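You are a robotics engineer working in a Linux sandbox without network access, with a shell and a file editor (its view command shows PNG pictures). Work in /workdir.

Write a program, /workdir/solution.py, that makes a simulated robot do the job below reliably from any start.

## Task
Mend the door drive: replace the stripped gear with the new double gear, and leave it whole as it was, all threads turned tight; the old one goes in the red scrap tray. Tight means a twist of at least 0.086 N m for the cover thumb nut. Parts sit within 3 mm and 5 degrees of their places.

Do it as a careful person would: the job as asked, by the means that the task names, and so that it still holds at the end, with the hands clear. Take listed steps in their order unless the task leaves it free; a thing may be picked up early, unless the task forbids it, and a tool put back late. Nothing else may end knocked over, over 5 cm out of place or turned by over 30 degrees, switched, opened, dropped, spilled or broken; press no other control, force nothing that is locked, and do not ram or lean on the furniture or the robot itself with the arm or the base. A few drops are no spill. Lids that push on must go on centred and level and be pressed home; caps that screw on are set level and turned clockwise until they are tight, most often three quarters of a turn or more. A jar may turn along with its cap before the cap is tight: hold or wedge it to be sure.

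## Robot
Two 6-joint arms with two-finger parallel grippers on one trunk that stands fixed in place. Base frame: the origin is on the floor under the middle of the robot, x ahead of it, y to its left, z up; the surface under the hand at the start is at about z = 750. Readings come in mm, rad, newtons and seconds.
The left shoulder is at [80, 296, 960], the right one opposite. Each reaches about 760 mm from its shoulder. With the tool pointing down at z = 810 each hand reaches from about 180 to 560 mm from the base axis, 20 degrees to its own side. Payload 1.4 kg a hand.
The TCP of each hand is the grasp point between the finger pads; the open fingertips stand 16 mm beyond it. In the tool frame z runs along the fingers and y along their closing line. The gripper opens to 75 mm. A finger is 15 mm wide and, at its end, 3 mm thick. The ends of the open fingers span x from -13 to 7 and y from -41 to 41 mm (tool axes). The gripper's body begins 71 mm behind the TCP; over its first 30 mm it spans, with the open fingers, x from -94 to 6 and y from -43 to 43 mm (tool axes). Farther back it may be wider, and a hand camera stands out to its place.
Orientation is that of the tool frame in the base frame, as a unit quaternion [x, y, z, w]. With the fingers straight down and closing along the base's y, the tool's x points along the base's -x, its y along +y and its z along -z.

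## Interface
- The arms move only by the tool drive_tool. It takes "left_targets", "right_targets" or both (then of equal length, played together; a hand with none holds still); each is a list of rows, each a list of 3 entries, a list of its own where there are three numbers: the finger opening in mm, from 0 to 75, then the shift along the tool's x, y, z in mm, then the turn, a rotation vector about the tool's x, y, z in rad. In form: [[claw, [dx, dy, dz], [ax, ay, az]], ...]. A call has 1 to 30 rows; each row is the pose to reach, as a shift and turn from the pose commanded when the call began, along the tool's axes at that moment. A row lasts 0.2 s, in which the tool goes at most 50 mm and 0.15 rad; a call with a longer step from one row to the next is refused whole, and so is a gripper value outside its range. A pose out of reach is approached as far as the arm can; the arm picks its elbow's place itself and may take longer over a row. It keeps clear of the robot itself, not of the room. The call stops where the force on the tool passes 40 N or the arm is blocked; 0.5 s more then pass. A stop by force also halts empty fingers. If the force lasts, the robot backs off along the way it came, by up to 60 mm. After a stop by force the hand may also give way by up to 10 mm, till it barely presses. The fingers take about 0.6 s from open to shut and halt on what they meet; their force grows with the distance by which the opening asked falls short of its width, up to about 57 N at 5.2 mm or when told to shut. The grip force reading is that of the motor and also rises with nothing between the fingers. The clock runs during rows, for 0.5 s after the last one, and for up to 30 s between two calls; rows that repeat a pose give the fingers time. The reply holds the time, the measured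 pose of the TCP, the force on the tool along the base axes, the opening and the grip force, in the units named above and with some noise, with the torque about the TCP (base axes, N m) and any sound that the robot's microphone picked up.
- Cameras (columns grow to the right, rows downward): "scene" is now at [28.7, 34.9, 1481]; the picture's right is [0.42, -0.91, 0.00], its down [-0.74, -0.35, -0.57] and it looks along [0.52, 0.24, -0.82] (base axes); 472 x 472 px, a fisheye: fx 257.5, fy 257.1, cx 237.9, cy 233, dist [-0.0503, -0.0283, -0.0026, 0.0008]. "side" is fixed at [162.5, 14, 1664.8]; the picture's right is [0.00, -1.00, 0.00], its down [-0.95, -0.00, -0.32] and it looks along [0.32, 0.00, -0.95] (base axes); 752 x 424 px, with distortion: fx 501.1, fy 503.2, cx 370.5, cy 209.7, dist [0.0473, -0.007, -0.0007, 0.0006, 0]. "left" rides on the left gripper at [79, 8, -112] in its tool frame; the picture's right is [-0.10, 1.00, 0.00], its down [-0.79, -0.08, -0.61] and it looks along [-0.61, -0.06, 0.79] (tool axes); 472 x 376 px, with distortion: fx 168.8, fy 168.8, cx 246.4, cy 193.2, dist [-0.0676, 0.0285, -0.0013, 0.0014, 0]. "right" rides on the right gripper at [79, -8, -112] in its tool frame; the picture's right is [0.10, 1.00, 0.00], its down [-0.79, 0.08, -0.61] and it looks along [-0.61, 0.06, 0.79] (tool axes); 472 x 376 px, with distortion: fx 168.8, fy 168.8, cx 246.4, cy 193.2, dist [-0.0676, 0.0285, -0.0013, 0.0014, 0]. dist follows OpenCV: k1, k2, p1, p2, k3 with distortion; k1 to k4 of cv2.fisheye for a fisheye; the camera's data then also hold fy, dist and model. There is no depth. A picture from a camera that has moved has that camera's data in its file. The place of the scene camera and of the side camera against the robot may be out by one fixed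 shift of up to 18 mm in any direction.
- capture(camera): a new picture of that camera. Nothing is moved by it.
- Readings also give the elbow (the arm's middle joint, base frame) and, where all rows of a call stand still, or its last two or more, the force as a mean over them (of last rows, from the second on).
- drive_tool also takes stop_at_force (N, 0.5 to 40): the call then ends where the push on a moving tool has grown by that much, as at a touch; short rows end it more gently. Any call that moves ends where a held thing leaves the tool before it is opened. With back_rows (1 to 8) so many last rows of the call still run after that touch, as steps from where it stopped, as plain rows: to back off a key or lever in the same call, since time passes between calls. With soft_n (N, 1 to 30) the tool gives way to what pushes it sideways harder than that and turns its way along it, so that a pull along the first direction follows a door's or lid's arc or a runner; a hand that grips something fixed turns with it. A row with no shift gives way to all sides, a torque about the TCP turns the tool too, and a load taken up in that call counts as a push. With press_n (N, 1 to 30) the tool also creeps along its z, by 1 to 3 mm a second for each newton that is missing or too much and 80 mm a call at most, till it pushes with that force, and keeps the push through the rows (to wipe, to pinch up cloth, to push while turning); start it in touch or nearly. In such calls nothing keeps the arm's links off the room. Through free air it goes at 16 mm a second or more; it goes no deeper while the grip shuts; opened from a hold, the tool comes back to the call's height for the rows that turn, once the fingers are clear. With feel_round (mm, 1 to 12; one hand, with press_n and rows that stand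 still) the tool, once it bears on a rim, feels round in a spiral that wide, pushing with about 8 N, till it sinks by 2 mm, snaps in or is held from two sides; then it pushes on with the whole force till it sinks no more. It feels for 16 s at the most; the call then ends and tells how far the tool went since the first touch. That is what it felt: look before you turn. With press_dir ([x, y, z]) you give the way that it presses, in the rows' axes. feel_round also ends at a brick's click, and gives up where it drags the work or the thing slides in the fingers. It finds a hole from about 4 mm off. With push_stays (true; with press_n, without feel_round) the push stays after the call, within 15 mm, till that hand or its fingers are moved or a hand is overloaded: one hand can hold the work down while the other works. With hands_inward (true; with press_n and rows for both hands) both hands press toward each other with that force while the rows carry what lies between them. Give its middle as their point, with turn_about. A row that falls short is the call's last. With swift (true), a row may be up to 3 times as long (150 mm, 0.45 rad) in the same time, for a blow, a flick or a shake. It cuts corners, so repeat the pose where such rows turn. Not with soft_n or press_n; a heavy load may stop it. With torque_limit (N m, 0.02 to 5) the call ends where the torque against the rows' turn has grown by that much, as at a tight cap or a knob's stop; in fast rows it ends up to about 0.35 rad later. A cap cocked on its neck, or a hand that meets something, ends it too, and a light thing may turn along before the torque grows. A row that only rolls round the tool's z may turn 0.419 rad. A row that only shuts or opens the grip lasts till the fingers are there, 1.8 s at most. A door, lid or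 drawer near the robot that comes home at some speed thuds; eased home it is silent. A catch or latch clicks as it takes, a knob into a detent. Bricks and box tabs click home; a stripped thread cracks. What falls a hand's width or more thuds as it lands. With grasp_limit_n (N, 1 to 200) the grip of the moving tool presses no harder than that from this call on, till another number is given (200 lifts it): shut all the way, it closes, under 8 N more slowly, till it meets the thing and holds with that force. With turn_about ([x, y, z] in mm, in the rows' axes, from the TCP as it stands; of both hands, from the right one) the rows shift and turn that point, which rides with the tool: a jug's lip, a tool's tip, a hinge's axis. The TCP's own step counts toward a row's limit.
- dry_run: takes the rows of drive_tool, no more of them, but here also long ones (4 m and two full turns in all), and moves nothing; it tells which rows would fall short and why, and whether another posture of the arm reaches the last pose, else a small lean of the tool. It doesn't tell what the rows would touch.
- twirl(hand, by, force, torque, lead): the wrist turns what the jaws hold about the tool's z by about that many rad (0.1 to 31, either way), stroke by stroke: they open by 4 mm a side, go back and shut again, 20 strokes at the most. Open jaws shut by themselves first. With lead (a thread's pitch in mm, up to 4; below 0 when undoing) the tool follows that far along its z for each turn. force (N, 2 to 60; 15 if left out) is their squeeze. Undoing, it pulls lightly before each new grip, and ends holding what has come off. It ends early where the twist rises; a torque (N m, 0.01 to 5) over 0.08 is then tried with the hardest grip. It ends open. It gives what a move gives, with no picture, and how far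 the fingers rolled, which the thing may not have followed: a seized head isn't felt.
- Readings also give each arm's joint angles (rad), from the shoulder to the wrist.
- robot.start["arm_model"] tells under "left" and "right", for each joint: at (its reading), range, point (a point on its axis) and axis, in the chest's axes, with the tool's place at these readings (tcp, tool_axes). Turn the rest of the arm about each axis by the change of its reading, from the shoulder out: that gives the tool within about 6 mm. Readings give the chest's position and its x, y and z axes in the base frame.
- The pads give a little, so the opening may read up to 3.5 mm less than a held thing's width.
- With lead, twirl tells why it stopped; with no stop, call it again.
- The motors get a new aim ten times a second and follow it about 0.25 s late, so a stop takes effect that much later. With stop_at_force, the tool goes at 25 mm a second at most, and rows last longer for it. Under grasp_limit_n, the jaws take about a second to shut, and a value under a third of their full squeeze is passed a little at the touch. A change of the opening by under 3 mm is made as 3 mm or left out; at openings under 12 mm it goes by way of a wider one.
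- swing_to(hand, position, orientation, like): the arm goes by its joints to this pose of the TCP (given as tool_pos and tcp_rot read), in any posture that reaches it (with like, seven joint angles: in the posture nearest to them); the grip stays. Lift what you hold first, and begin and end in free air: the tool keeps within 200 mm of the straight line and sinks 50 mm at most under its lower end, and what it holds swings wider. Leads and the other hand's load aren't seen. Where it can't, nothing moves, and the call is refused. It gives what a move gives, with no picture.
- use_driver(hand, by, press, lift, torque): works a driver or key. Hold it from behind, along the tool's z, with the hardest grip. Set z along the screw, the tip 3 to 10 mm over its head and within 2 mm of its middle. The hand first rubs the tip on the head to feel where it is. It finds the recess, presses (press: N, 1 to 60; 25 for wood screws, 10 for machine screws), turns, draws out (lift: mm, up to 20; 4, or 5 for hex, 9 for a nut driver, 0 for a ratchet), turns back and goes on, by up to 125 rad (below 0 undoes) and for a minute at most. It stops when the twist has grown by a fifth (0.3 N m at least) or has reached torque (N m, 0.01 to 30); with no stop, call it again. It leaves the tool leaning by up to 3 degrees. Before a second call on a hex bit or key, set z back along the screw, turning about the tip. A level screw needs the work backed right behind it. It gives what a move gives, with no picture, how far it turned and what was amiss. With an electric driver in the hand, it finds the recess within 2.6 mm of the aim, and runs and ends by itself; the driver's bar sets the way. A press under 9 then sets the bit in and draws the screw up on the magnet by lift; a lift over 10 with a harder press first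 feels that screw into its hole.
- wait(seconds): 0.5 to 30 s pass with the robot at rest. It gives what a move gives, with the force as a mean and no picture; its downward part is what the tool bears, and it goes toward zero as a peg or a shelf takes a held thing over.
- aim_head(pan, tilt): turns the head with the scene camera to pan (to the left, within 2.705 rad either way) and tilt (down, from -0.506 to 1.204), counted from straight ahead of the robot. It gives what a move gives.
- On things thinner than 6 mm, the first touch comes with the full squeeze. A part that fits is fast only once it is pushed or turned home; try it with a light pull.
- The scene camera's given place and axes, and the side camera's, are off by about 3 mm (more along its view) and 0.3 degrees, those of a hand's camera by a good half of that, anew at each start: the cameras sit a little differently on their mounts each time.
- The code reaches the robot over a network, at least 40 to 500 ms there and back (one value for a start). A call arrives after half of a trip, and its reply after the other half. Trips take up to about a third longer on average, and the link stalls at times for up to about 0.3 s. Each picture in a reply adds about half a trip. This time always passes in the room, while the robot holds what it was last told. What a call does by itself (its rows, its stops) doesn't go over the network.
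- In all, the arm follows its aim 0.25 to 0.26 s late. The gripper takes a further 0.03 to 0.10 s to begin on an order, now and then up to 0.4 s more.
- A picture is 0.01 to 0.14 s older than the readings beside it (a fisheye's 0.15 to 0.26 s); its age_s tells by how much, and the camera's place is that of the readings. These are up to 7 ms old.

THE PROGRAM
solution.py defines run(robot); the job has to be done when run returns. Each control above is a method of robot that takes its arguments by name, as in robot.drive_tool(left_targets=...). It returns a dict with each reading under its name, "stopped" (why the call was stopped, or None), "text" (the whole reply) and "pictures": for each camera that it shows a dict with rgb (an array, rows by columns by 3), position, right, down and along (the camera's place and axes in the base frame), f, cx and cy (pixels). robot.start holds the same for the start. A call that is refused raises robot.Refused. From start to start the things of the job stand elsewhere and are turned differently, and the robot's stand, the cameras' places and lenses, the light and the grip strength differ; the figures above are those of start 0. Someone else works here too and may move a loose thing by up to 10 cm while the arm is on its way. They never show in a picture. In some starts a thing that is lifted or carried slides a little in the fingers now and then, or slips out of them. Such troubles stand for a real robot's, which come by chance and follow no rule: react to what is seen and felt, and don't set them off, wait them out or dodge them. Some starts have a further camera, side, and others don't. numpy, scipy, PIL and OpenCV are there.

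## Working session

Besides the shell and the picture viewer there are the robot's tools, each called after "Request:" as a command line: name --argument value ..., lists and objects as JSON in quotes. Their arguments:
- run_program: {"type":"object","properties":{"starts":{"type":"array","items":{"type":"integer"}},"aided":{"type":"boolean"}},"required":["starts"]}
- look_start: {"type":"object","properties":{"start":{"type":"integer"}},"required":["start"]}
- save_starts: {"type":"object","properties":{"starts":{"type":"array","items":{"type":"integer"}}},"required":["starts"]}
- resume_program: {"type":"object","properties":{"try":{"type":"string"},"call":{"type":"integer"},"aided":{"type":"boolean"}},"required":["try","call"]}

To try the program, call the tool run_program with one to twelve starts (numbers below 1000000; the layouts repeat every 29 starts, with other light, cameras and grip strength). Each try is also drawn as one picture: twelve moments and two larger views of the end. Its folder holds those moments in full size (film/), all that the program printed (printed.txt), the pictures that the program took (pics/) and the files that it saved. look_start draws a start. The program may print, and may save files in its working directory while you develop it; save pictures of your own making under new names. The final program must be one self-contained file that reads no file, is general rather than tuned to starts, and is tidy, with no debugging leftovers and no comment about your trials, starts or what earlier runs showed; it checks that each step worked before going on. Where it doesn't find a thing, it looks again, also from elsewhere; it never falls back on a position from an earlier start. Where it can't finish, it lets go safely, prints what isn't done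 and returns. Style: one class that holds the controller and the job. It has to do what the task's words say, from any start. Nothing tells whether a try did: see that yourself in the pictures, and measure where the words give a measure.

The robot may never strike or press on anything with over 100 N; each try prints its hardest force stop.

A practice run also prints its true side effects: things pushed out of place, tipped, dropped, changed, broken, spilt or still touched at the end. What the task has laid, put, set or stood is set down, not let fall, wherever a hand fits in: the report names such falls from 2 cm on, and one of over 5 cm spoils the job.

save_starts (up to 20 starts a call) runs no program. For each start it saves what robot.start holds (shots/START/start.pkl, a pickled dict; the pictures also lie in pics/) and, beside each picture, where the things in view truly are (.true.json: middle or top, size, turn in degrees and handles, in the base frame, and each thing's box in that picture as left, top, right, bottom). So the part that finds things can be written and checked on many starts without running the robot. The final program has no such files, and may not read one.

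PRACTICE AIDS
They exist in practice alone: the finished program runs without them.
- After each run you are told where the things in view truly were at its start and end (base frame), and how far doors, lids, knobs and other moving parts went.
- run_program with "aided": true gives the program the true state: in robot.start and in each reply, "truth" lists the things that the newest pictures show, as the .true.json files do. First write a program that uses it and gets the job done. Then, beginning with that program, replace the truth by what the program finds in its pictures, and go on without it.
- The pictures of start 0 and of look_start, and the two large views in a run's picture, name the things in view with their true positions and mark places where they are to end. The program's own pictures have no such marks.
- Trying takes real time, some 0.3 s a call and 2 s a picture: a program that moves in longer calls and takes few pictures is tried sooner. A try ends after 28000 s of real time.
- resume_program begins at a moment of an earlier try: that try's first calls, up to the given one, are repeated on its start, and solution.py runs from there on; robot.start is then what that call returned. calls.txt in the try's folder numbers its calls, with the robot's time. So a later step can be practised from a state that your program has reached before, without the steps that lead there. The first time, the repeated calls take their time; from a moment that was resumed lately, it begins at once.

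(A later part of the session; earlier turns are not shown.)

```bash
cd /workdir; sed -n 420,820p dev/job.py
```

```text
    for label in 1 + np.argsort(-stats[1:, cv2.CC_STAT_AREA])[:2]:
        (x, y), (a, b), angle = cv2.minAreaRect(points[labels == label, :2].astype(np.float32))
        yaw = wrap(np.radians(angle) + (a < b) * np.pi / 2, np.pi)
        for turned in (yaw, wrap(yaw + np.pi / 2, np.pi)):
            yield np.array([x, y, base]), spin(turned)


def find_board(view):
    """The place and turn of the light green oblong ahead of the robot, and the share of it that is seen."""
    step, best = 6.0, (-1, None, None)
    points, green, _ = plan(view, "green", np.arange(-100, 1100, step), np.arange(-700, 700, step), 0)
    light = sample(view.log[..., 0] + view.log[..., 1], project(view, points))
    if (green > 0.8).sum() < 500:
        return best
    green = green * ((light - np.median(light[green > 0.8]) + 1.3) / 0.6).clip(0, 1)
    grid = np.stack(np.meshgrid(*[np.arange(-360, 361, step)] * 2), -1)
    for yaw in np.radians(np.arange(-180, 0, 1.5)):
        outside = (np.abs(grid @ spin(yaw)[:2, :2]) - [300, 128]).max(-1)
        kernel = np.select([outside < 0, outside < 40], [1.0, -1.0], 0)
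        score = cv2.filter2D(green, -1, kernel, borderType=cv2.BORDER_CONSTANT) / kernel.clip(0).sum()
        if score.max() > best[0]:
            best = score.max(), points[np.unravel_index(score.argmax(), score.shape)], spin(yaw)
    return best


def landmarks(view, things):
    """The outlines of the board and of the drive, each with the colour inside it."""
    for name, step in (("board", 8), ("drive", 3.5)):
        others = [thing for thing in things if thing.name not in (name, "board")]
        thing = next(thing for thing in things if thing.name == name)
        yield thing, outline(view, thing, others, step)


def aim_roughly(view, things):
    """Turn the view until the landmarks lie about on their outlines."""
    sides = []
    for thing, edges in landmarks(view, things):
        outward = np.cross(edges[:, 1], UP)
        outward *= np.linalg.norm(edges[:, :1] - view.p, axis=-1) / (np.linalg.norm(outward, axis=1)[:, None] + 1e-9)
        pairs = np.stack([edges[:, 0] - 0.03 * outward, edges[:, 0] + 0.03 * outward], 1)
        sides.append((pairs, cv2.GaussianBlur(getattr(view, thing.colour)[0], (0, 0), 2)))
    start, best = view.R, (-1, view.R)
    steps = np.arange(-0.18, 0.19, 0.03)
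    for vector in lattice(steps, steps, steps[2:-2:2]):
        view.R, score = start @ turn(vector), 0
        for pairs, inside in sides:
            u = project(view, pairs)
            i = u[in_sight(view, u).all(1)].round().astype(int)
            score += (inside[i[:, 0, 1], i[:, 0, 0]] - inside[i[:, 1, 1], i[:, 1, 0]]).sum()
        if score > best[0]:
            best = score, view.R
    view.R = best[1]


def fit_view(view, things, doubt, drive_play):
    """Fit the view's pose, and the drive's on the board, to the landmarks; gives the share of them that agree."""
    drive = next(thing for thing in things if thing.name == "drive")
    p, R, centre, axes, x = view.p, view.R, drive.p, drive.R, np.zeros(9)
    stiffness = np.r_[np.repeat([0.04, 2500], 3) / doubt ** 2, np.array([0.5, 0.5, 5e3]) / drive_play ** 2]
    for reach, scale in ((12, 4), (7, 2), (4, 1), (2, 0.4), (2, 0.3)):
        marks = list(landmarks(view, things))
        found = [find_edges(view, edges, thing.colour, reach) for thing, edges in marks]
        if sum(len(points) for points, _, _ in found) < 25:
            return 0, 0
        (fixed, _, _), (points, _, _) = found
        e, n = (np.concatenate([part[i] for part in found]) for i in (1, 2))
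        local = (points - drive.p) @ drive.R

        def residual(x):
            view.p, view.R = p + x[:3], turn(x[3:6]) @ R
            drive.p, drive.R = centre + [x[6], x[7], 0], spin(x[8]) @ axes
            return ((project(view, np.vstack([fixed, local @ drive.R.T + drive.p])) - e) * n).sum(1)

        x, r = fit(residual, x, [1e-2] * 3 + [1e-4] * 3 + [1e-2, 1e-2, 1e-4], stiffness, scale)
    good = np.abs(r) < 0.7
    sought = [len(edges) for _, edges in marks]
    return good.sum() / sum(sought), good[len(fixed):].sum() / sought[1] if sought[1] > 15 else 1


# ---------------------------------------------------------------- the robot and its job

class Mender:
    def __init__(self, robot):
        self.robot = robot
        self.origin, self.frame = BOARD_TOP * UP, np.eye(3)
        self.things = {name: make_thing(name) for name in THINGS}
        self.board, self.drive, self.tray = (self.things[name] for name in ("board", "drive", "tray"))
        self.cover, self.nut, self.output_gear, self.old_gear, self.new_gear = (
            self.things[name] for name in ("cover", "nut", "output gear", "old gear", "new gear"))
        self.left, self.right = self.make_arm("left", 1), self.make_arm("right", -1)
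        self.take_readings(robot.start)
        for arm in (self.left, self.right):
            arm.aim = arm.q

    def make_arm(self, hand, side):
        start = self.robot.start
        model, camera = start["arm_model"][hand], make_view(start["pictures"][hand])
        chest, origin = np.array(start["chest axes"]).T, start["chest position"] - self.origin
        axes = np.array(model["axis"])[JOINTS] @ chest.T
        tool = Rotation.from_quat(start[hand + "_tcp_rot"]).as_matrix()
        zero, limits = np.array(model["at"])[JOINTS], np.array(model["range"])[JOINTS].T + [[0.04], [-0.04]]
        limits[0, 2] = 0.35
        arm = SimpleNamespace(
            name=hand, zero=zero, limits=limits, points=np.array(model["point"])[JOINTS] @ chest.T + origin,
            axes=axes / np.linalg.norm(axes, axis=1, keepdims=True), tcp=chest @ model["tcp"] + origin,
            tool=Rotation.from_matrix(chest @ np.array(model["tool_axes"]).T).as_matrix(),
            eye=tool.T @ (camera.p - start[hand + "_tool_pos"]), eye_axes=tool.T @ camera.R,
            postures=np.zeros((0, 6)), offsets=np.zeros((0, 6)), bend_weights=np.zeros((0, 6)),
            bend_mean=np.zeros(6), bend_rest=np.zeros(6), bend_at=zero,
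            grasp=np.array([-2, 0, 10.0]), claw=75.0, held=None)
        arm.park = posture(arm, np.array([230, 370 * side, 215.0]), hand_axes(0, LEANS[0]))[0]
        return arm

    def move_frame(self, p, R):
        """From here on, poses are in the frame that lies at (p, R) in the present one."""
        self.origin, self.frame = self.origin + self.frame @ p, self.frame @ R
        for arm in (self.left, self.right):
            arm.points, arm.tcp, arm.axes, arm.tool = (arm.points - p) @ R, (arm.tcp - p) @ R, arm.axes @ R, R.T @ arm.tool

    # ------------------------------------------------------------ where things are

    def known(self, *but):
        return [thing for thing in self.things.values() if thing.p is not None and not any(thing is b for b in but)]

    def seat(self, thing):
        return self.drive.p + self.drive.R @ thing.seat

    def carry_along(self):
        """Keep what is on the drive with the drive, and what is held with the hand."""
        for thing in self.things.values():
            if thing.mounted:
                thing.p, thing.R = self.seat(thing) + thing.rise * UP, self.drive.R
        for arm in (self.left, self.right):
            if arm.held:
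                p, R = self.pose(arm)
                arm.held.p, arm.held.R = p + R @ arm.hold[0], R @ arm.hold[1]

    def room(self, p, R, opening, load=None, but=()):
        """How far a hand at (p, R), with the points of its load, stays from the things and from the leaflet."""
        points = hand_points(opening) if load is None else np.vstack([hand_points(opening), load])
        points = points @ R.T + p
        behind = 0.8 * (140 + 0.7 * points[:, 2] - points[:, 1]).min()
        return min([behind] + [gap(points, thing) for thing in self.known(*but)])

    # ------------------------------------------------------------ moving

    def take_readings(self, reply):
        for arm in (self.left, self.right):
            p = (reply[arm.name + "_tool_pos"] - self.origin) @ self.frame
            R = self.frame.T @ Rotation.from_quat(reply[arm.name + "_tcp_rot"]).as_matrix()
            arm.q = inverse(arm, p, R, np.array(reply[arm.name + "_joint angles"])[JOINTS])[0]
            arm.opening = reply[arm.name + "_opening"]
            arm.twist = -R[:, 2] @ self.frame.T @ reply[arm.name + "_ft_torque"]
        self.carry_along()

    def pose(self, arm):
        return true_pose(arm, arm.q)

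    def send(self, arm, aims, **options):
        """Play joint aims as rows; gives why that was stopped, or None."""
        rows, last = [], arm.aim
        for aim in aims:
            (a, A, _), (b, B, _) = forward(arm, last), forward(arm, aim)
            count = int(max(np.linalg.norm(b - a) / 42, np.linalg.norm(turn_of(B @ A.T)) / 0.146)) + 1
            rows, last = rows + list(np.linspace(last, aim, count + 1)[1:]), aim
        for first in range(0, len(rows), 30):
            p0, R0, _ = forward(arm, arm.aim)
            targets = [[float(arm.claw), (R0.T @ (p - p0)).tolist(), turn_of(R0.T @ R).tolist()]
                       for p, R, _ in (forward(arm, row) for row in rows[first:first + 30])]
            reply = self.robot.drive_tool(**{arm.name + "_targets": targets}, **options)
            self.take_readings(reply)
            arm.aim = arm.q if reply["stopped"] else rows[first:first + 30][-1]
            if arm.held and arm.opening < 0.5 * arm.held.width:
                thing, arm.held, arm.held.p = arm.held, None, None
                raise Dropped(f"the {thing.name} slipped out of the fingers")
            if reply["stopped"]:
                return reply["stopped"]
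        return None

    def follow(self, arm, postures, **options):
        """Take the joints through the postures, each aimed ahead by as much as its friction holds it back."""
        q, lead, aims = arm.q, arm.aim - arm.q, []
        for goal in postures:
            lead = np.clip(lead + (goal - q) * JOINT_FRICTION / 0.001, -JOINT_FRICTION, JOINT_FRICTION)
            q = goal
            aims.append(goal + lead)
        return self.send(arm, aims + aims[-1:], **options)

    def path(self, arm, q, poses):
        postures = []
        for p, R in poses:
            q = solve(arm, p, R, q)[0]
            postures.append(q)
        return postures

    def line(self, arm, q, p, R, step):
        """Postures from q along a straight way to (p, R), slowing towards its end."""
        a, A = true_pose(arm, q)
        swing = turn_of(R @ A.T)
        count = int(1.4 * max(np.linalg.norm(p - a) / step, np.linalg.norm(swing) / 0.1)) + 1
        shares = np.sin(np.linspace(0, np.pi / 2, count + 1)[1:])
        return self.path(arm, q, [(a + s * (p - a), turn(s * swing) @ A) for s in shares])

    def move(self, arm, p, R, step=7.0):
        return self.follow(arm, self.line(arm, arm.q, p, R, step))

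    def rise(self, arm, by):
        p, R = self.pose(arm)
        return self.move(arm, p + by * UP, R, 8.0)

    def travel(self, arm, p, R):
        """Go to a pose by the lowest way that keeps clear of everything."""
        start, axes = self.pose(arm)
        load = None
        if arm.held:
            corners = np.concatenate(arm.held.shape)
            load = lattice(*(np.linspace(a, b, int((b - a) / 20) + 2) for a, b in zip(corners.min(0), corners.max(0))))
            load = load @ arm.hold[1].T + arm.hold[0]
        goal = posture(arm, p, R)[0]
        for height in np.arange(min(start[2], p[2]), 230, 8):
            up = self.line(arm, arm.q, np.r_[start[:2], height], axes, 15) if height > start[2] + 2 else []
            a = up[-1] if up else arm.q
            b = solve(arm, np.r_[p[:2], max(height, p[2])], R, goal)[0]
            count = int(max(np.linalg.norm(p - start) / 25, np.abs(b - a).max() / 0.1)) + 2
            across = [a + (b - a) * s for s in (1 - np.cos(np.linspace(0, np.pi, count + 1))) / 2]
            if all(self.room(*true_pose(arm, q), max(arm.claw, arm.opening), load, [arm.held]) > 14 for q in across):
                break
        down = self.line(arm, b, p, R, 15) if height > p[2] + 2 else []
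        stopped = self.follow(arm, up + across[1:] + down)
        if stopped:
            raise Trouble(f"the {arm.name} arm was stopped on its way: {stopped}")

    def park(self, arm):
        self.travel(arm, *true_pose(arm, arm.park))

    def squeeze(self, arm, force):
        arm.claw = 0
        self.send(arm, [arm.aim] * 3, grasp_limit_n=force)

    def let_go(self, arm, claw):
        arm.held, arm.claw = None, claw
        for _ in range(3):
            self.send(arm, [arm.aim] * 2)
            if arm.opening > claw - 5:
                break

    # ------------------------------------------------------------ looking

    def snap(self, arm):
        """A hand picture, placed where the readings put it, with the gripper masked out."""
        view = make_view(self.robot.capture(camera=arm.name)["pictures"][arm.name])
        p, R = self.pose(arm)
        view.p, view.R = p + R @ arm.eye, R @ arm.eye_axes
        finger = np.array([[-14, -2, 19], [9, -2, 19], [-14, 6, 19], [9, 6, 19], [9, -2, -20], [9, 18, -20],
                           [9, -3, -68], [9, 33, -68], [-70, -3, -68]]) + [0, arm.opening / 2, 0]
        for side in (-1, 1):
            mask_out(view, p + (finger * [1, side, 1]) @ R.T)
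        view.free[int(project(view, p + R @ [6, 0, -60])[1]):] = 0
        return view

    def place_view(self, arm, view):
        """Fit a hand picture to the landmarks, from where the readings put it or else from a wide search."""
        start = view.p, view.R, self.drive.p, self.drive.R
        moved = np.linalg.norm((arm.q - arm.bend_at) * [400, 400, 300, 150, 150, 60])
        tries = [(1 + moved / 30, 0.4, 0.62), (25, 3, 0.45)] if len(arm.postures) else [(25, 8, 0.45)]
        for doubt, play, enough in tries:
            if doubt == 25:
                aim_roughly(view, self.known())
            view.share, view.drive_share = fit_view(view, self.known(), doubt, play)
            if view.share > enough and view.drive_share > 0.3:
                return True
            view.p, view.R, self.drive.p, self.drive.R = start
        return False

    def look(self, arm, in_touch=False):
        """A hand picture that corrects what is known of the hand's pose and the drive's; None if it can't."""
        for _ in range(2):
            view = self.snap(arm)
            if self.place_view(arm, view):
                tool = view.R @ arm.eye_axes.T
                true_q = inverse(arm, view.p - tool @ arm.eye, tool, arm.q + bend(arm, arm.q))[0]
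                learn_bend(arm, true_q - arm.q, not in_touch)
                self.carry_along()
                return view
        return None

    def spot(self, view, thing, anywhere=True):
        """Find a loose thing in a picture, first where it is thought to be."""
        others = self.known(thing, self.board)
        before = thing.p, thing.R
        base = 0 if thing.p is None else thing.p[2]

        def guesses():
            if before[0] is not None:
                yield before
            if anywhere:
                yield from round_guesses(view, thing, others) if thing.radius else box_guesses(view, thing, base)

        for thing.p, thing.R in guesses():
            if fit_thing(view, thing, others if thing.radius else []) > 0.55:
                return True
        thing.p, thing.R = before
        return False

    def head_view(self):
        view = make_view(self.robot.capture(camera="scene")["pictures"]["scene"])
        view.p, view.R = (view.p - self.origin) @ self.frame, self.frame.T @ view.R
        return view

    def find_work(self):
        """With both arms out of the way, find the board, and on it the drive, the tray and the new gear."""
        for arm in (self.right, self.left):
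            self.follow(arm, self.line(arm, arm.q, *true_pose(arm, arm.park), 40))
        for pan, tilt in ((0.1, 1.0), (0.5, 0.9), (-0.4, 0.9)):
            self.robot.aim_head(pan=pan, tilt=tilt)
            view = self.head_view()
            share, p, R = find_board(view)
            if share < 0.4:
                continue
            self.move_frame(p, R)
            view.p, view.R = (view.p - p) @ R, R.T @ view.R
            self.board.p = np.zeros(3)
            for self.cover.p, self.cover.R in box_guesses(view, self.cover, self.cover.seat[2]):
                if fit_thing(view, self.cover, []) > 0.55:
                    self.drive.p, self.drive.R = self.cover.p * [1, 1, 0], self.cover.R
                    for thing in (self.things["works"], self.old_gear, self.output_gear, self.cover, self.nut):
                        thing.mounted = True
                    self.carry_along()
                    self.spot(view, self.tray)
                    self.spot(view, self.new_gear)
                    return
            self.move_frame(-self.frame.T @ (self.origin - BOARD_TOP * UP), self.frame.T)
        raise Trouble("the door drive was not found")

    def overlook(self, arm, place, height=135):
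        """Take a hand picture from well above a place; None if that is out of reach or shows no landmarks."""
        point = np.r_[place[:2], height]
        ahead = radial(arm, point)
        for lean in LEANS:
            R = hand_axes(np.clip(0, ahead - 1.2, ahead + 1.2) if lean < LEANS[2] else ahead, lean)
            if reaches(arm, point - R @ arm.grasp, R):
                self.travel(arm, point - R @ arm.grasp, R)
                return self.look(arm)
        return None

    def search(self, arm, thing):
        """Look for a loose thing with the head camera and then from above all parts of the board."""
        self.park(arm)
        places = [(x, y) for x in (-120, -220, 0, 120) for y in (30, -60)]
        if self.spot(self.head_view(), thing):
            places.insert(0, thing.p)
        for place in places:
            view = self.overlook(arm, place)
            if view and self.spot(view, thing):
                return
        thing.p = None
        raise Trouble(f"the {thing.name} was not found")

    def take_stock(self):
        """See with the head camera whether a loose thing has been moved."""
        view = self.head_view()
        for thing in (self.tray, self.new_gear):
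            if not thing.mounted and thing is not self.left.held:
                before = thing.p, thing.R
                if self.spot(view, thing) and before[0] is not None and np.linalg.norm(thing.p - before[0]) < 15:
                    thing.p, thing.R = before

    # ------------------------------------------------------------ taking and setting down

    def grip_pose(self, arm, thing, R, above=0.0):
        return thing.p + (thing.grip + above) * UP - R @ arm.grasp, R

    def carry_pose(self, arm, p, yaw):
        """The tool's pose that has the held thing upright at p."""
        R = spin(yaw) @ arm.hold[1].T
        return p - R @ arm.hold[0], R

    def choose_grip(self, arm, thing, least_lean=0.0):
        """Tool axes for a grip that is in reach and has room, as upright as may be; None if there is none."""
        ahead = radial(arm, thing.p)
        headings = [yaw_of(thing.R)]
        if thing.radius and not thing.mounted:
            wish = np.clip(yaw_of(self.drive.R), ahead - 1.4, ahead + 1.4) if arm is self.left else ahead
            headings = [wish] + sorted(ahead + np.arange(-1.2, 1.3, 0.3), key=lambda heading: abs(heading - wish))
        but = [thing] + ([other for other in self.known() if other.mounted] + [self.drive]) * thing.mounted
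        for lean in LEANS[LEANS >= least_lean]:
            for heading in headings:
                p, R = self.grip_pose(arm, thing, hand_axes(heading, lean))
                if (self.room(p, R, thing.claw, but=but + [self.board]) > 5
                        and reaches(arm, p, R) and reaches(arm, p + 30 * UP, R)):
                    return R
        return None

    def close_in(self, arm, thing, R):
        """Bring the open fingers round a thing in stages, with a look at each; False if it isn't there."""
        top = STUD_TOP if thing.mounted else 0
        first = max(top, np.concatenate(placed(thing))[:, 2].max()) + 22 - thing.p[2] - thing.grip
        arm.claw = thing.claw
        self.travel(arm, *self.grip_pose(arm, thing, R, first))
        for above in (11, 0, 0, 0):
            before, view = thing.p, self.look(arm)
```

```bash
cd /workdir; sed -n 820,1194p dev/job.py
```

```text
            before, view = thing.p, self.look(arm)
            if above and not (view and (thing.mounted or self.spot(view, thing))):
                thing.p = thing.p if thing.mounted else None
                return False
            if np.linalg.norm(thing.p - before) > 20:
                return False
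            if view and not above and not thing.mounted and not self.spot(view, thing, anywhere=False):
                self.rise(arm, first)
                return False
            if not thing.radius:
                R = spin(wrap(yaw_of(thing.R) - heading_of(R), np.pi)) @ R
            p = self.grip_pose(arm, thing, R, above)[0]
            if not above and np.linalg.norm(p - self.pose(arm)[0]) < 2.8:
                break
            self.move(arm, p, R, 6.0)
        return True

    def grasp(self, arm, thing):
        """Shut the fingers on a thing and measure how they hold it; False if they don't."""
        self.squeeze(arm, thing.squeeze)
        if abs(arm.opening - thing.width) > 2.5:
            self.let_go(arm, thing.claw)
            return False
        view = self.look(arm, in_touch=True)
        p, R = self.pose(arm)
        if not thing.mounted:
            thing.p = thing.p - R[:, 1] * [1, 1, 0] * (R[:, 1] @ (thing.p + thing.grip * UP - p - R @ arm.grasp))
            thing.R = spin(heading_of(R))
            if view:
                self.spot(view, thing, anywhere=False)
        axes = spin(heading_of(R)) if thing.radius or thing.mounted else thing.R
        axes = turn(np.cross(UP, -R[2, 1] * R[:, 1])) @ axes
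        arm.held, arm.hold, thing.mounted = thing, (R.T @ (thing.p - p), R.T @ axes), False
        return True

    def pick(self, arm, thing, least_lean=0.0):
        for _ in range(5):
            if thing.p is None:
                self.search(arm, thing)
            R = self.choose_grip(arm, thing, least_lean)
            if R is None:
                raise Trouble(f"the {arm.name} hand can't get at the {thing.name}")
            if self.close_in(arm, thing, R):
                if self.grasp(arm, thing):
                    return
                self.rise(arm, 35)
        raise Trouble(f"the {thing.name} could not be gripped")

    def free_place(self, arm, wish, for_arm=None):
        """A clear place on the board near `wish`, and a turn, for the held thing; another arm may have to get it."""
        thing = arm.held
        self.take_stock()
        half = np.concatenate(thing.shape).max(0)
        footprint = lattice(np.linspace(-half[0], half[0], 7), np.linspace(-half[1], half[1], 4), [0])
        places = lattice(np.arange(half[0] - 280, 281 - half[0], 10), np.arange(half[1] - 106, 111 - half[1], 10), [0])
        for place in sorted(places, key=lambda place: np.linalg.norm(place[:2] - wish)):
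            if min(gap(place + footprint, other) for other in self.known(thing, self.board)) < 32:
                continue
            if any(np.linalg.norm((place - a.points[0])[:2]) > 560 for a in (arm, for_arm or arm)):
                continue
            ahead = radial(arm, place)
            yaw = np.clip(0, ahead - 1.4, ahead + 1.4) if thing.radius else 0
            p, R = self.carry_pose(arm, place, yaw)
            if self.room(p, R, thing.claw, but=[thing, self.board]) < 18 or not reaches(arm, p + 25 * UP, R):
                continue
            thing.p = place
            fits = reaches(arm, p, R) and (for_arm is None or self.choose_grip(for_arm, thing) is not None)
            self.carry_along()
            if fits:
                return place, yaw
        raise Trouble(f"there is no clear place for the {thing.name}")

    def set_down(self, arm, place, yaw, claw=None):
        """Lower the held thing until it stands, let go of it and rise."""
        thing = arm.held
        for above in (9, -3, -6, -10):
            if above > 0:
                self.look(arm)
            self.move(arm, *self.carry_pose(arm, place + above * UP, yaw), 5.0)
            self.look(arm, in_touch=above < 0)
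            if thing.p[2] < place[2] + 1.2:
                break
        thing.p, thing.R = np.r_[thing.p[:2], place[2]], spin(yaw_of(thing.R))
        self.let_go(arm, claw or thing.claw)
        self.rise(arm, 32)

    def lay_aside(self, arm, wish, for_arm=None):
        thing = arm.held
        place, yaw = self.free_place(arm, self.drive.p[:2] + wish, for_arm)
        self.travel(arm, *self.carry_pose(arm, place + 22 * UP, yaw))
        self.set_down(arm, place, yaw)
        view = self.look(arm)
        if not (view and self.spot(view, thing)):
            self.search(arm, thing)

    # ------------------------------------------------------------ the drive's parts

    def draw_off(self, arm):
        """Lift the held part straight up off its shaft."""
        thing = arm.held
        for _ in range(3):
            clear = np.r_[self.seat(thing)[:2], max(thing.perch, STUD_TOP * (not thing.radius)) + 12]
            self.move(arm, *self.carry_pose(arm, clear, yaw_of(thing.R)), 5.0)
            self.look(arm)
            if thing.p[2] > clear[2] - 8:
                return
        raise Trouble(f"the {thing.name} does not come off")

    def thread_on(self, arm, yaw):
        """Get the held part's bore over its shaft: set it on the tip, see where it landed, hop and try again."""
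        thing = arm.held
        for above, go in ((22, self.travel), (8, self.move)):
            go(arm, *self.carry_pose(arm, np.r_[self.seat(thing)[:2], thing.perch + above], yaw))
            self.look(arm)
        offsets = lattice(*[np.arange(-4, 4.01, 0.1)] * 2, [0]).reshape(81, 81, 3)[..., :2]
        away = np.linalg.norm(offsets, axis=-1)
        chance = np.exp(-0.5 * (away / 0.7) ** 2) + 0.1 * np.exp(-0.5 * (away / 1.7) ** 2)
        shaft = self.seat(thing)[:2]
        on_tip = solve(arm, *self.carry_pose(arm, np.r_[shaft, thing.perch], yaw), arm.q)[0]
        per_mm = np.linalg.inv(forward(arm, on_tip + bend(arm, on_tip))[2])[:, :3]
        down = -per_mm[:, 2]
        lead = JOINT_FRICTION * np.r_[1, np.sign(down[1:4]), 0, 0]
        trim = -1.2 * spin(radial(arm, thing.p))[:2, 0]
        for attempt in range(14):
            best = offsets[np.unravel_index(cv2.GaussianBlur(chance, (0, 0), 5).argmax(), chance.shape)]
            q = on_tip + per_mm[:, :2] @ (self.seat(thing)[:2] - shaft + best + trim)
            up, land = q - lead - 7 * down - [0.008, 0, 0, 0, 0, 0], q + lead + 5 * down
            half = np.r_[land[0], (up[1:] + land[1:]) / 2]
            self.send(arm, [half, up, up, half, land])
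            self.look(arm, in_touch=True)
            if 0.8 < thing.perch - thing.p[2] < 2.5:
                self.send(arm, [land + 3 * down] * 2)
                self.look(arm, in_touch=True)
            miss = thing.p - np.r_[self.seat(thing)[:2], thing.perch]
            if miss[2] < -2.5:
                arm.hold = arm.hold[0] - self.pose(arm)[1].T @ (miss * [1, 1, 0]), arm.hold[1]
                self.carry_along()
                return True
            chance *= 1 - 0.85 * np.exp(-(np.linalg.norm(offsets - miss[:2], axis=-1) / 0.7) ** 4)
            trim += (best - miss[:2]) * max(0.45, 1 / (1 + 0.5 * attempt))
        return False

    def work_home(self, arm, yaw, twists):
        """Lower the held part along its shaft and twist it to and fro until it drops onto its seat."""
        thing = arm.held
        if thing.p[2] > thing.seat[2] + 14:
            self.move(arm, *self.carry_pose(arm, self.seat(thing) + 11 * UP, yaw), 5.0)
            self.look(arm, in_touch=True)
        self.move(arm, *self.carry_pose(arm, self.seat(thing) - 4 * UP, yaw), 3.0)
        last = 0
        for twist in twists + [None]:
            self.look(arm, in_touch=True)
            if thing.p[2] < thing.seat[2] + 1.5:
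                return True
            if twist is not None:
                yaws = yaw + np.linspace(last, twist, int(abs(twist - last) / 0.02) + 2)[1:]
                self.follow(arm, self.path(arm, arm.q, [self.carry_pose(arm, self.seat(thing) - 4 * UP, y) for y in yaws]))
                last = twist
        return False

    def take_off(self, thing, wish, for_arm=None):
        self.pick(self.left, thing)
        self.draw_off(self.left)
        self.lay_aside(self.left, wish, for_arm)

    def put_on(self, thing, wish):
        """Fetch a part, thread it onto its shaft and work it home; the nut is left held on the thread's start."""
        arm = self.left
        twists = [0.06, 0.12, 0, -0.06, -0.12, 0.2, -0.2, 0.3, -0.3] if thing.radius else [0.02, -0.02, 0.04, -0.04, 0]
        for _ in range(5):
            try:
                self.pick(arm, thing)
                yaw = yaw_of(self.drive.R)
                if self.pose(arm)[1][2, 2] < -np.cos(LEANS[1] + 0.05) and self.thread_on(arm, yaw):
                    if thing is self.nut:
                        return
                    if self.work_home(arm, yaw, twists):
                        thing.mounted = True
                        self.let_go(arm, thing.claw)
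                        self.rise(arm, STUD_TOP + 22 - thing.p[2] - thing.grip)
                        return
                    self.draw_off(arm)
                self.lay_aside(arm, wish)
            except Dropped as trouble:
                print(trouble)
        raise Trouble(f"the {thing.name} could not be fitted")

    def stroke_range(self, arm):
        """The lean and the two headings between which the hand can go round the nut."""
        ahead = radial(arm, self.nut.p)
        for lean in LEANS:
            ends = []
            for way in (-1, 1):
                heading = ahead
                while abs(heading - ahead) < 1.85 and reaches(
                        arm, *self.grip_pose(arm, self.nut, hand_axes(heading + 0.1 * way, lean), 6)):
                    heading += 0.1 * way
                ends.append(heading)
            if ends[1] - ends[0] > 1.5:
                return lean, *ends
        raise Trouble("the hand can't go round the nut")

    def swing_back(self, arm, lean, start, end, stops=1):
        """With open fingers, go round the nut from one heading to another."""
        for a, b in zip(np.linspace(start, end, stops + 1), np.linspace(start, end, stops + 1)[1:]):
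            headings = np.linspace(a, b, int(abs(b - a) / 0.14) + 2)[1:]
            self.follow(arm, self.path(arm, arm.q, [self.grip_pose(arm, self.nut, hand_axes(h, lean)) for h in headings]))
            self.look(arm)

    def grip_nut(self, arm, lean, heading):
        for _ in range(3):
            for _ in range(2):
                p, R = self.grip_pose(arm, self.nut, hand_axes(heading, lean))
                if np.linalg.norm(p - self.pose(arm)[0]) > 2.8:
                    self.move(arm, p, R)
                    self.look(arm)
            if self.grasp(arm, self.nut):
                arm.grasp[1] += 0.5 * (arm.hold[0] + self.nut.grip * arm.hold[1][:, 2] - arm.grasp)[1]
                return
            self.look(arm)
        raise Trouble("the nut could not be gripped")

    def turn_nut(self, arm, start, end, push=0.0, step=0.14, **options):
        """Turn the held nut from one heading to another, following its thread; gives the heading reached."""
        nut, headings = self.nut, np.linspace(start, end, int(abs(end - start) / step) + 2)[1:]
        heights = nut.rise - push + THREAD_PITCH * (headings - start) / (2 * np.pi)
        poses = [self.carry_pose(arm, self.seat(nut) + z * UP, h) for z, h in zip(heights, headings)]
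        if self.follow(arm, self.path(arm, arm.q, poses), **options):
            end = (start + end) / 2 + wrap(heading_of(self.pose(arm)[1]) - (start + end) / 2)
        nut.rise = max(0.0, nut.rise + THREAD_PITCH * (end - start) / (2 * np.pi))
        return end

    def leave_nut(self, arm):
        self.nut.mounted = True
        self.let_go(arm, self.nut.claw)

    def unscrew_nut(self):
        arm, nut = self.left, self.nut
        if not (self.overlook(arm, self.drive.p - [60, 0, 0]) or self.overlook(arm, self.drive.p - [110, 40, 0])):
            raise Trouble("the hand camera doesn't find the drive")
        lean, first, last = self.stroke_range(arm)
        heading = np.clip(0, first, last)
        if not any(self.close_in(arm, nut, hand_axes(heading, lean)) for _ in range(2)):
            raise Trouble("the hand camera doesn't find the nut")
        self.swing_back(arm, lean, heading, last, 2)
        for _ in range(int(12 * 2 * np.pi / (last - first))):
            self.swing_back(arm, lean, last, first)
            self.grip_nut(arm, lean, first)
            self.turn_nut(arm, first, last)
            height = nut.p[2]
            self.rise(arm, 6)
            if nut.p[2] > height + 3:
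                self.rise(arm, 8)
                if nut.p[2] > height + 9:
                    self.draw_off(arm)
                    return self.lay_aside(arm, NUT_PLACE)
            self.leave_nut(arm)
        raise Trouble("the nut doesn't come off")

    def tighten(self, arm, heading, friction):
        """Turn on in small steps with the hardest grip; gives the twist that is left, and the heading reached."""
        twists = [0.0]
        for _ in range(4):
            heading = self.turn_nut(arm, heading, heading - 0.08, push=1, step=0.03, grasp_limit_n=57)
            readings = [arm.twist]
            for _ in range(3):
                self.take_readings(self.robot.wait(seconds=0.5))
                readings.append(arm.twist)
            twists.append(np.mean(readings) - friction)
            if min(twists[-2:]) > TWIST or twists[-1] > 1.5 * TWIST:
                return twists[-1], heading
        return min(twists[-2:]), heading

    def screw_nut_on(self):
        arm, nut = self.left, self.nut
        self.put_on(nut, NUT_PLACE)
        nut.rise = 4.5
        lean, last, first = self.stroke_range(arm)
        heading, last = self.turn_nut(arm, yaw_of(nut.R), first, push=2), last + 0.3
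        nut.rise, turned, frictions = 4.5, 0.0, [0.06]
        for _ in range(int(14 * 2 * np.pi / (first - last))):
            before, heading = heading, self.turn_nut(arm, heading, last, push=3, torque_limit=TWIST)
            if heading != last or arm.twist > np.median(frictions) + 0.07:
                twist, heading = self.tighten(arm, heading, np.median(frictions))
                if twist > TWIST:
                    break
            else:
                frictions.append(arm.twist)
            turned += before - heading
            self.leave_nut(arm)
            self.swing_back(arm, lean, heading, first)
            self.grip_nut(arm, lean, first)
            heading = first
        else:
            raise Trouble("the nut doesn't get tight")
        print(f"The nut took {(turned + before - heading) / (2 * np.pi):.1f} turns and a twist of {twist:.2f} N m.")
        self.leave_nut(arm)
        self.rise(arm, 35)

    def lay_in_tray(self, arm):
        """Set the held gear down in the tray, leaning it as far as the arm's reach asks."""
        tray, (point, axes) = self.tray, arm.hold
        for _ in range(3):
            ahead = radial(arm, tray.p)
            place = tray.p + spin(ahead) @ [-10, 0, 3]
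            for lean in LEANS:
                R = hand_axes(ahead, lean)
                lowest = ((np.concatenate(arm.held.shape) @ axes.T + point) @ R[2]).min()
                arm.hold = R.T @ np.r_[(R @ point)[:2], lowest], R.T @ spin(ahead)
                if reaches(arm, *self.carry_pose(arm, place + 36 * UP, ahead)):
                    break
            self.travel(arm, *self.carry_pose(arm, place + 36 * UP, ahead))
            view, before = self.look(arm), tray.p
            if not (view and self.spot(view, tray)):
                self.spot(self.head_view(), tray)
            if np.linalg.norm(tray.p - before) < 12:
                return self.set_down(arm, place + tray.p - before, ahead, 26)
        raise Trouble("the tray doesn't stay in its place")

    def scrap_old_gear(self):
        arm, gear, tray = self.right, self.old_gear, self.tray
        self.park(self.left)
        if not self.spot(self.head_view(), tray) and tray.p is None:
            self.search(arm, tray)
        for _ in range(4):
            try:
                if gear.p is not None:
                    self.overlook(arm, gear.p, 110)
                self.pick(arm, gear, LEANS[1])
                self.lay_in_tray(arm)
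                return self.park(arm)
            except Dropped as trouble:
                print(trouble)
        raise Trouble("the old gear could not be put in the tray")

    # ------------------------------------------------------------ the job

    def steps(self):
        return [
            ("find the drive", self.find_work),
            ("take off the nut", self.unscrew_nut),
            ("take off the cover", lambda: self.take_off(self.cover, COVER_PLACE)),
            ("take out the output gear", lambda: self.take_off(self.output_gear, GEAR_PLACE)),
            ("take out the stripped gear", lambda: self.take_off(self.old_gear, HAND_OVER_PLACE, self.right)),
            ("fit the new gear", lambda: self.put_on(self.new_gear, GEAR_PLACE)),
            ("fit the output gear", lambda: self.put_on(self.output_gear, GEAR_PLACE)),
            ("fit the cover", lambda: self.put_on(self.cover, COVER_PLACE)),
            ("screw the nut tight", self.screw_nut_on),
            ("put the stripped gear in the tray", self.scrap_old_gear),
        ]

    def give_up(self):
        """Set down what is held and take the hands clear."""
        for arm in (self.left, self.right):
            for action in (lambda: arm.held and self.lay_aside(arm, GEAR_PLACE), lambda: self.park(arm)):
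                try:
                    action()
                except (Trouble, self.robot.Refused) as trouble:
                    print(trouble)

    def run(self):
        steps = self.steps()
        for number, (name, step) in enumerate(steps):
            try:
                step()
            except (Trouble, self.robot.Refused) as trouble:
                print(f"Stopped: {trouble}.")
                self.give_up()
                print("Not done: " + "; ".join(name for name, _ in steps[number:]) + ".")
                return
            print(f"Done: {name}.")


def run(robot):
    Mender(robot).run()
```

```bash
cd /workdir; cat dev/rec.py; echo ------; cat dev/off.py; echo -----; cat dev/ds.py; echo ----; cat dev/lg.sh; echo ---; cat dev/mock.py
```

```text
"""dev wrapper: logs calls, truth and views"""
import sys,os,pickle,time,traceback,numpy as np
np.set_printoptions(precision=1,suppress=True,linewidth=220)
from job import *
import job
NAMES={'nut':('cover thumb nut',6.5),'cover':('drive cover',17),'output gear':('output gear',9),'old gear':('stripped gear',12.5),'new gear':('double gear',12.5),'drive':('door drive',38),'tray':('scrap tray',9)}
LOG=[None]
def log(*a):
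    if LOG[0] is None: LOG[0]=open('log.txt','a')
    print(*a,file=LOG[0],flush=True)
class Rec:
    def __init__(s,robot,n=0): s._r=robot;s.start=robot.start;s.Refused=robot.Refused;s.n=n;s.truth={};s.fresh=set();s.t=0;s.last=robot.start;s.see(robot.start)
    def see(s,r):
        if r.get('pictures'): s.fresh=set();s.pic=list(r['pictures'].values())[0]['rgb']
        for t in r.get('truth',[]) or []: s.truth[t['name']]=t;s.fresh.add(t['name'])
        s.t=r.get('time_s',s.t)
    def __getattr__(s,k):
        f=getattr(s._r,k)
        def g(**a):
            try: r=f(**a)
            except s.Refused as e: log('REFUSED',k,e);raise
            s.n+=1;s.see(r)
            if 'left_opening' in r: s.last=r
            if r.get('stopped'): log('   STOP',s.n,r['stopped'])
            for l in r['text'].split('\n'):
                if l.strip() and not l.startswith(('time_s','left_','right_','chest','head','taken','left joints','right joints')): log('   TEXT',s.n,l[:300])
            return r
        return g
class Dev(Mender):
    moves=[];depth=0
    def T(c,name):
        k,h=NAMES[name];t=c.robot.truth
        if k not in t or 'drive board' not in t: return np.full(3,np.nan),np.nan,np.nan
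        b=t['drive board'];B=spin(np.radians(b['yaw']))
        return (np.array(t[k]['centre'])-b['centre'])@B-[0,0,h+4],wrap(t[k]['yaw']-b['yaw'],360),t[k]['tilt']
    def rel(c,name):
        t=c.things[name];p,y,tl=c.T(name)
        if t.p is None: return f'{name} unknown, true {p}'
        return f"{name} est {t.p} {np.degrees(yaw_of(t.R)):.1f} true {p} {y:.0f} tilt {tl}{'' if NAMES[name][0] in c.robot.fresh else ' (old)'}"
    def keep(c,v,tag,arm=None):
        d={k:getattr(v,k) for k in('p','R','f','c','dist','fisheye','free')};d['rgb']=c.robot.pic;d['prior']=getattr(v,'prior',None)
        d['truth']={n:c.T(n) for n in NAMES};d['things']={k:(None if t.p is None else t.p.copy(),t.R.copy(),t.mounted) for k,t in c.things.items()}
        if arm: d.update(arm=arm.name,opening=arm.opening,held=arm.held and arm.held.name,eye=(arm.eye,arm.eye_axes),q=arm.q,bend=bend(arm,arm.q),hold=getattr(arm,'hold',None))
        os.makedirs('views',exist_ok=True);pickle.dump(d,open(f'views/{c.robot.n:04d}_{tag}.pkl','wb'))
    def snap(c,arm):
        v=c.v=super().snap(arm);v.prior=(v.p,v.R);return v
    def head_view(c):
        v=super().head_view();c.keep(v,'head');return v
    def look(c,arm,in_touch=False):
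        a=c.pose(arm)[0];v=super().look(arm,in_touch);b,R=c.pose(arm);who=sys._getframe(1).f_code.co_name
        c.keep(c.v,who,arm);name=arm.held.name if arm.held else getattr(c,'target',None)
        log(c.robot.n,'%.0fs'%c.robot.t,who,'G',b+R@arm.grasp,'h %.2f'%heading_of(R),'surp',b-a,'sh %.2f %.2f'%(c.v.share,c.v.drive_share),'' if v else 'LOST','op',arm.opening,'|',c.rel(name) if name else '','| D',c.drive.p[:2],'%.1f'%np.degrees(yaw_of(c.drive.R)),c.T('drive')[0][:2],c.T('drive')[1])
        return v
    def spot(c,view,thing,anywhere=True):
        r=super().spot(view,thing,anywhere);log('    spot',r,c.rel(thing.name));return r
    def send(c,arm,aims,**o):
        q0,a0=arm.q,arm.aim
        try: return super().send(arm,aims,**o)
        finally:
            r=c.robot.last;c.moves.append((c.robot.n,arm.name,sys._getframe(1).f_code.co_name,sys._getframe(2).f_code.co_name,q0,a0,np.array(aims),arm.q,r[arm.name+'_contact_force'],r[arm.name+'_ft_torque'],r[arm.name+'_finger_force'],arm.opening))
    def turn_nut(c,arm,a,b,*x,**k):
        r=super().turn_nut(arm,a,b,*x,**k);log('    turn %.2f>%.2f got %.2f tw %.3f lag'%(a,b,r,arm.twist),(arm.aim-arm.q)*1e3,'op',arm.opening,'rise %.1f'%c.nut.rise);return r
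    def tighten(c,*a):
        r=super().tighten(*a);log('    tighten',a[1:],r);return r
    def pick(c,arm,thing,*a): c.target=thing.name;return super().pick(arm,thing,*a)
    def save(c,name):
        pickle.dump({k:v for k,v in c.__dict__.items() if k not in('robot','v')}|{'truth':c.robot.truth},open(f'state_{name}.pkl','wb'));pickle.dump(c.moves,open('moves.pkl','wb'));log('SAVED',name,'at call',c.robot.n)
    def steps(c):
        def w(i,n,f):
            def g():
                log('=====',n)
                try: f()
                except Exception: log(traceback.format_exc());raise
                finally: c.save(str(i))
                log('   ',' | '.join(f'{k} {c.T(k)[0]} {c.T(k)[1]:.0f} {c.T(k)[2]}' for k in NAMES))
            return g
        return [(n,w(i,n,f)) for i,(n,f) in enumerate(super().steps())][getattr(c,'first',0):getattr(c,'upto',99)]
def restore(cls,robot,fn,n):
    c=cls.__new__(cls);d=pickle.load(open(fn,'rb'));robot=Rec(robot,n);robot.truth=d.pop('truth')|robot.truth;c.__dict__.update(d);c.robot=robot;c.take_readings(robot.start);return c
def start_no(): return int(os.getcwd().split('start')[-1])
------
"""offline helpers for saved views"""
import sys,glob,pickle;sys.path.insert(0,'/workdir/dev');sys.path.insert(0,'/workdir')
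from job import *
from mont import mont
np.set_printoptions(precision=2,suppress=True,linewidth=220)
def vf(run,n): return glob.glob(f'/workdir/runs/{run}/views/{n:04d}_*')[0]
def load(fn):
    d=pickle.load(open(fn,'rb'))
    v=make_view(dict(rgb=d['rgb'],position=d['p'],right=d['R'][:,0],down=d['R'][:,1],along=d['R'][:,2],f=d['f'][0],fy=d['f'][1],cx=d['c'][0],cy=d['c'][1],dist=d['dist'],model='fisheye' if d['fisheye'] else 'radial'))
    v.free=d['free'];v.d=d;v.T={}
    for n,(p,R,m) in d['things'].items():
        t=make_thing(n);t.p,t.R,t.mounted=p,R,m;v.T[n]=t
    v.known=[t for t in v.T.values() if t.p is not None]
    return v
def big(v,sc,gamma=1): return cv2.resize((255*(v.rgb.clip(0,255)/255)**gamma).astype(np.uint8),None,fx=sc,fy=sc,interpolation=cv2.INTER_CUBIC)
def dots(im,e,sc,col,r=20):
    for p in e: cv2.circle(im,tuple(np.round(((p+.5)*sc-.5)*16).astype(int).tolist()),r,col,-1,cv2.LINE_AA,4)
def label(im,t): im=np.ascontiguousarray(im);cv2.putText(im,t,(4,16),0,.5,(255,255,0),1,cv2.LINE_AA);return im
def overlay(v,sc=2,gamma=.8,extra=()):
    im=big(v,sc,gamma)
    marks=list(landmarks(v,v.known))+[(v.T[n],outline(v,v.T[n],[],1.5)) for n in extra]
    for t,edges in marks:
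        if not len(edges): continue
        dots(im,project(v,edges[:,0]),sc,(255,0,0),14)
        pts,e,n=find_edges(v,edges,t.colour,3)
        if len(pts):
            r=((project(v,pts)-e)*n).sum(1)
            dots(im,e[np.abs(r)<.7],sc,(0,0,255),14);dots(im,e[np.abs(r)>=.7],sc,(255,255,0),14)
    return im
-----
"""dataset of (view file, loose thing, true position)"""
from off import *
import os
LOOSE=['nut','cover','output gear','old gear','new gear']
def truths(run):
    """per view: true pose of the things that lie on the board, in the run's frame"""
    for fn in sorted(glob.glob(run+'/views/*')):
        d=pickle.load(open(fn,'rb'))
        if d['things']['drive'][0] is None: continue
        off=(d['things']['drive'][0]-d['truth']['drive'][0])*[1,1,0]
        yield fn,d,{n:(d['truth'][n][0]*[1,1,0]+off,d['truth'][n][1]) for n in LOOSE if abs(d['truth'][n][0][2])<1.6 and d.get('held')!=n and d['truth'][n][2]<5}
if __name__=='__main__':
    out=[]
    for run in sorted(glob.glob('/workdir/runs/014_*')):
        for fn,d,T in truths(run):
            kind=os.path.basename(fn)[5:-4]
            if kind not in('close_in','overlook','lay_aside','head'): continue
            for n,(P,yaw) in T.items():
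                dist=np.linalg.norm(d['p']-P);out.append((fn,kind,n,P,yaw,dist))
    pickle.dump(out,open('ds.pkl','wb'));print(len(out))
    import collections;print(collections.Counter((k,n,int(dd//100)) for f,k,n,P,y,dd in out if k!='head'))
----
#!/bin/bash
# lg.sh run from-pattern [n]
sed -n "/$2/,\$p" /workdir/runs/$1/log.txt | grep -v '^SAVED' | sed -E 's/ +/ /g; s/\[ /[/g; s/ \]/]/g; s/ tilt 0//; s/ \| D .*//; s/ op / o/; s/ surp / s/; s/ sh / /; s/(new|old|output) gear est/\1/; s/ est//' | head -${3:-60} | cut -c1-${4:-170}
---
import sys,time,traceback;sys.path.insert(0,'/workdir/dev');sys.path.insert(0,'/workdir')
from job import *
from mont import st
from t_scene import truth
np.set_printoptions(precision=1,suppress=True,linewidth=200)
class Robot:
    class Refused(Exception): pass
    def __init__(s,n):
        s.start=st(n);s.t=0;s.calls=0;s.short=[];s.minroom={}
    def reply(s):
        r={'stopped':None}
        for a in (s.c.left,s.c.right):
            q=s.q[a.name];p,R,_=forward(a,q);j=np.zeros(7);j[JOINTS]=q
            r[a.name+'_tool_pos']=s.c.frame@p+s.c.origin;r[a.name+'_tcp_rot']=Rotation.from_matrix(s.c.frame@R).as_quat();r[a.name+'_joint angles']=j
            r[a.name+'_opening']=s.op[a.name];r[a.name+'_ft_torque']=np.array([0,0,s.c.tq]);r[a.name+'_contact_force']=np.zeros(3)
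        return r
    def drive_tool(s,**k):
        s.calls+=1
        for a in (s.c.left,s.c.right):
            rows=k.get(a.name+'_targets')
            if not rows: continue
            assert 1<=len(rows)<=30
            p0,R0,_=forward(a,s.q[a.name]);ld,lr=np.zeros(3),np.eye(3)
            for claw,d,r in rows:
                assert 0<=claw<=75 and np.linalg.norm(d-ld)<50 and np.linalg.norm(turn_of(turn(r)@lr.T))<.15,(claw,d-ld,np.linalg.norm(turn_of(turn(r)@lr.T)))
                ld,lr=np.array(d),turn(r)
                s.q[a.name],miss=inverse(a,p0+R0@d,R0@turn(r),s.q[a.name],a.limits+[[-.04],[.04]])
                if miss>1: s.short.append((s.c.step,round(miss,1)))
                s.op[a.name]=claw if claw else s.c.width
                if s.c.board.p is not None:
                    p,R,_=forward(a,s.q[a.name]);pts=hand_points(s.op[a.name])@R.T+p
                    for t in s.c.known(a.held,s.c.target):
                        g=gap(pts,t) if t.name!='board' else pts[:,2].min()
                        key=(s.c.step[:18],t.name);s.minroom[key]=min(s.minroom.get(key,99),g)
                    key=(s.c.step[:18],'leaflet');s.minroom[key]=min(s.minroom.get(key,99),.8*(140+.7*pts[:,2]-pts[:,1]).min())
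            s.t+=.2*len(rows)+.8
        return s.reply()
    def wait(s,seconds): s.t+=seconds+.6;return s.reply()
    def aim_head(s,**k): pass
class Mock(Mender):
    tq=0;width=0;step='';target=None;turns=0
    def __init__(c,n):
        r=Robot(n);r.c=c;super().__init__(r);r.q={a.name:a.q for a in(c.left,c.right)};r.op={'left':75,'right':75}
        T=truth(n);b=T['drive board'];c.B=(np.array(b['centre'])+[0,0,4-758],spin(np.radians(b['yaw'])))
        c.true={'tray':np.array([205,62,0.]),'new gear':((np.array(T['double gear']['centre'])-b['centre'])@c.B[1])*[1,1,0]};c.notes=[]
    def find_work(c):
        for arm in (c.right,c.left): c.follow(arm,c.line(arm,arm.q,*true_pose(arm,arm.park),40))
        c.move_frame(*c.B);c.board.p=np.zeros(3);c.drive.p=np.array([0,30,0.])
        for t in (c.things['works'],c.old_gear,c.output_gear,c.cover,c.nut): t.mounted=True
        c.carry_along();c.tray.p=c.true['tray'];c.new_gear.p=c.true['new gear']
    def look(c,arm,in_touch=False): c.robot.t+=.2;c.carry_along();return SimpleNamespace()
    def head_view(c): return SimpleNamespace()
    def spot(c,view,thing,*a,**k): return True
    def check_hold(c,*a,**k): return True
    def squeeze(c,arm,f): c.width=c.target.width;super().squeeze(arm,f)
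    def close_in(c,arm,thing,R):
        c.target=thing;c.notes.append('%s h%.1f l%.0f'%(thing.name[:3],heading_of(R),np.degrees(np.arccos(-R[2,2]))));return super().close_in(arm,thing,R)
    def set_down(c,arm,place,yaw,*a): c.notes.append('@%.0f,%.0f'%tuple(place[:2]));return super().set_down(arm,place,yaw,*a)
    def turn_nut(c,arm,a,b,*x,**k):
        c.turns+=b-a
        if c.step.startswith('screw') and c.turns<0: c.tq=.25
        return super().turn_nut(arm,a,b,*x,**k)
    def rise(c,arm,by):
        if by==6 and c.turns<6*2*np.pi: by=1
        return super().rise(arm,by)
    def steps(c):
        def w(n,f):
            def g(): c.step=n;f()
            return g
        return [(n,w(n,f)) for n,f in super().steps()]
if __name__=='__main__':
    import io,contextlib
    for n in map(int,sys.argv[1:]):
        t0=time.time();c=Mock(n);o=io.StringIO()
        with contextlib.redirect_stdout(o):
            try: c.run()
            except Exception: print('Stopped',traceback.format_exc())
        r=c.robot;txt=o.getvalue()
        print(n,'t %.0f calls %d cpu %.0f'%(r.t,r.calls,time.time()-t0),'new',c.true['new gear'][:2],' '.join(c.notes))
        if 'Stopped' in txt: print('   ',txt[txt.index('Stopped'):][:1500])
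        if r.short: print('    short',{k:max(m for a,m in r.short if a==k) for k,_ in r.short})
        print('    room',{k:round(float(v),1) for k,v in r.minroom.items() if v<6 and k[1] not in('board','works','drive') and not(k[0] in('take off the nut','screw the nut tigh','take off the cover','fit the cover') and k[1] in('cover','old gear','output gear','new gear') and c.things[k[1]].mounted)},flush=True)
```

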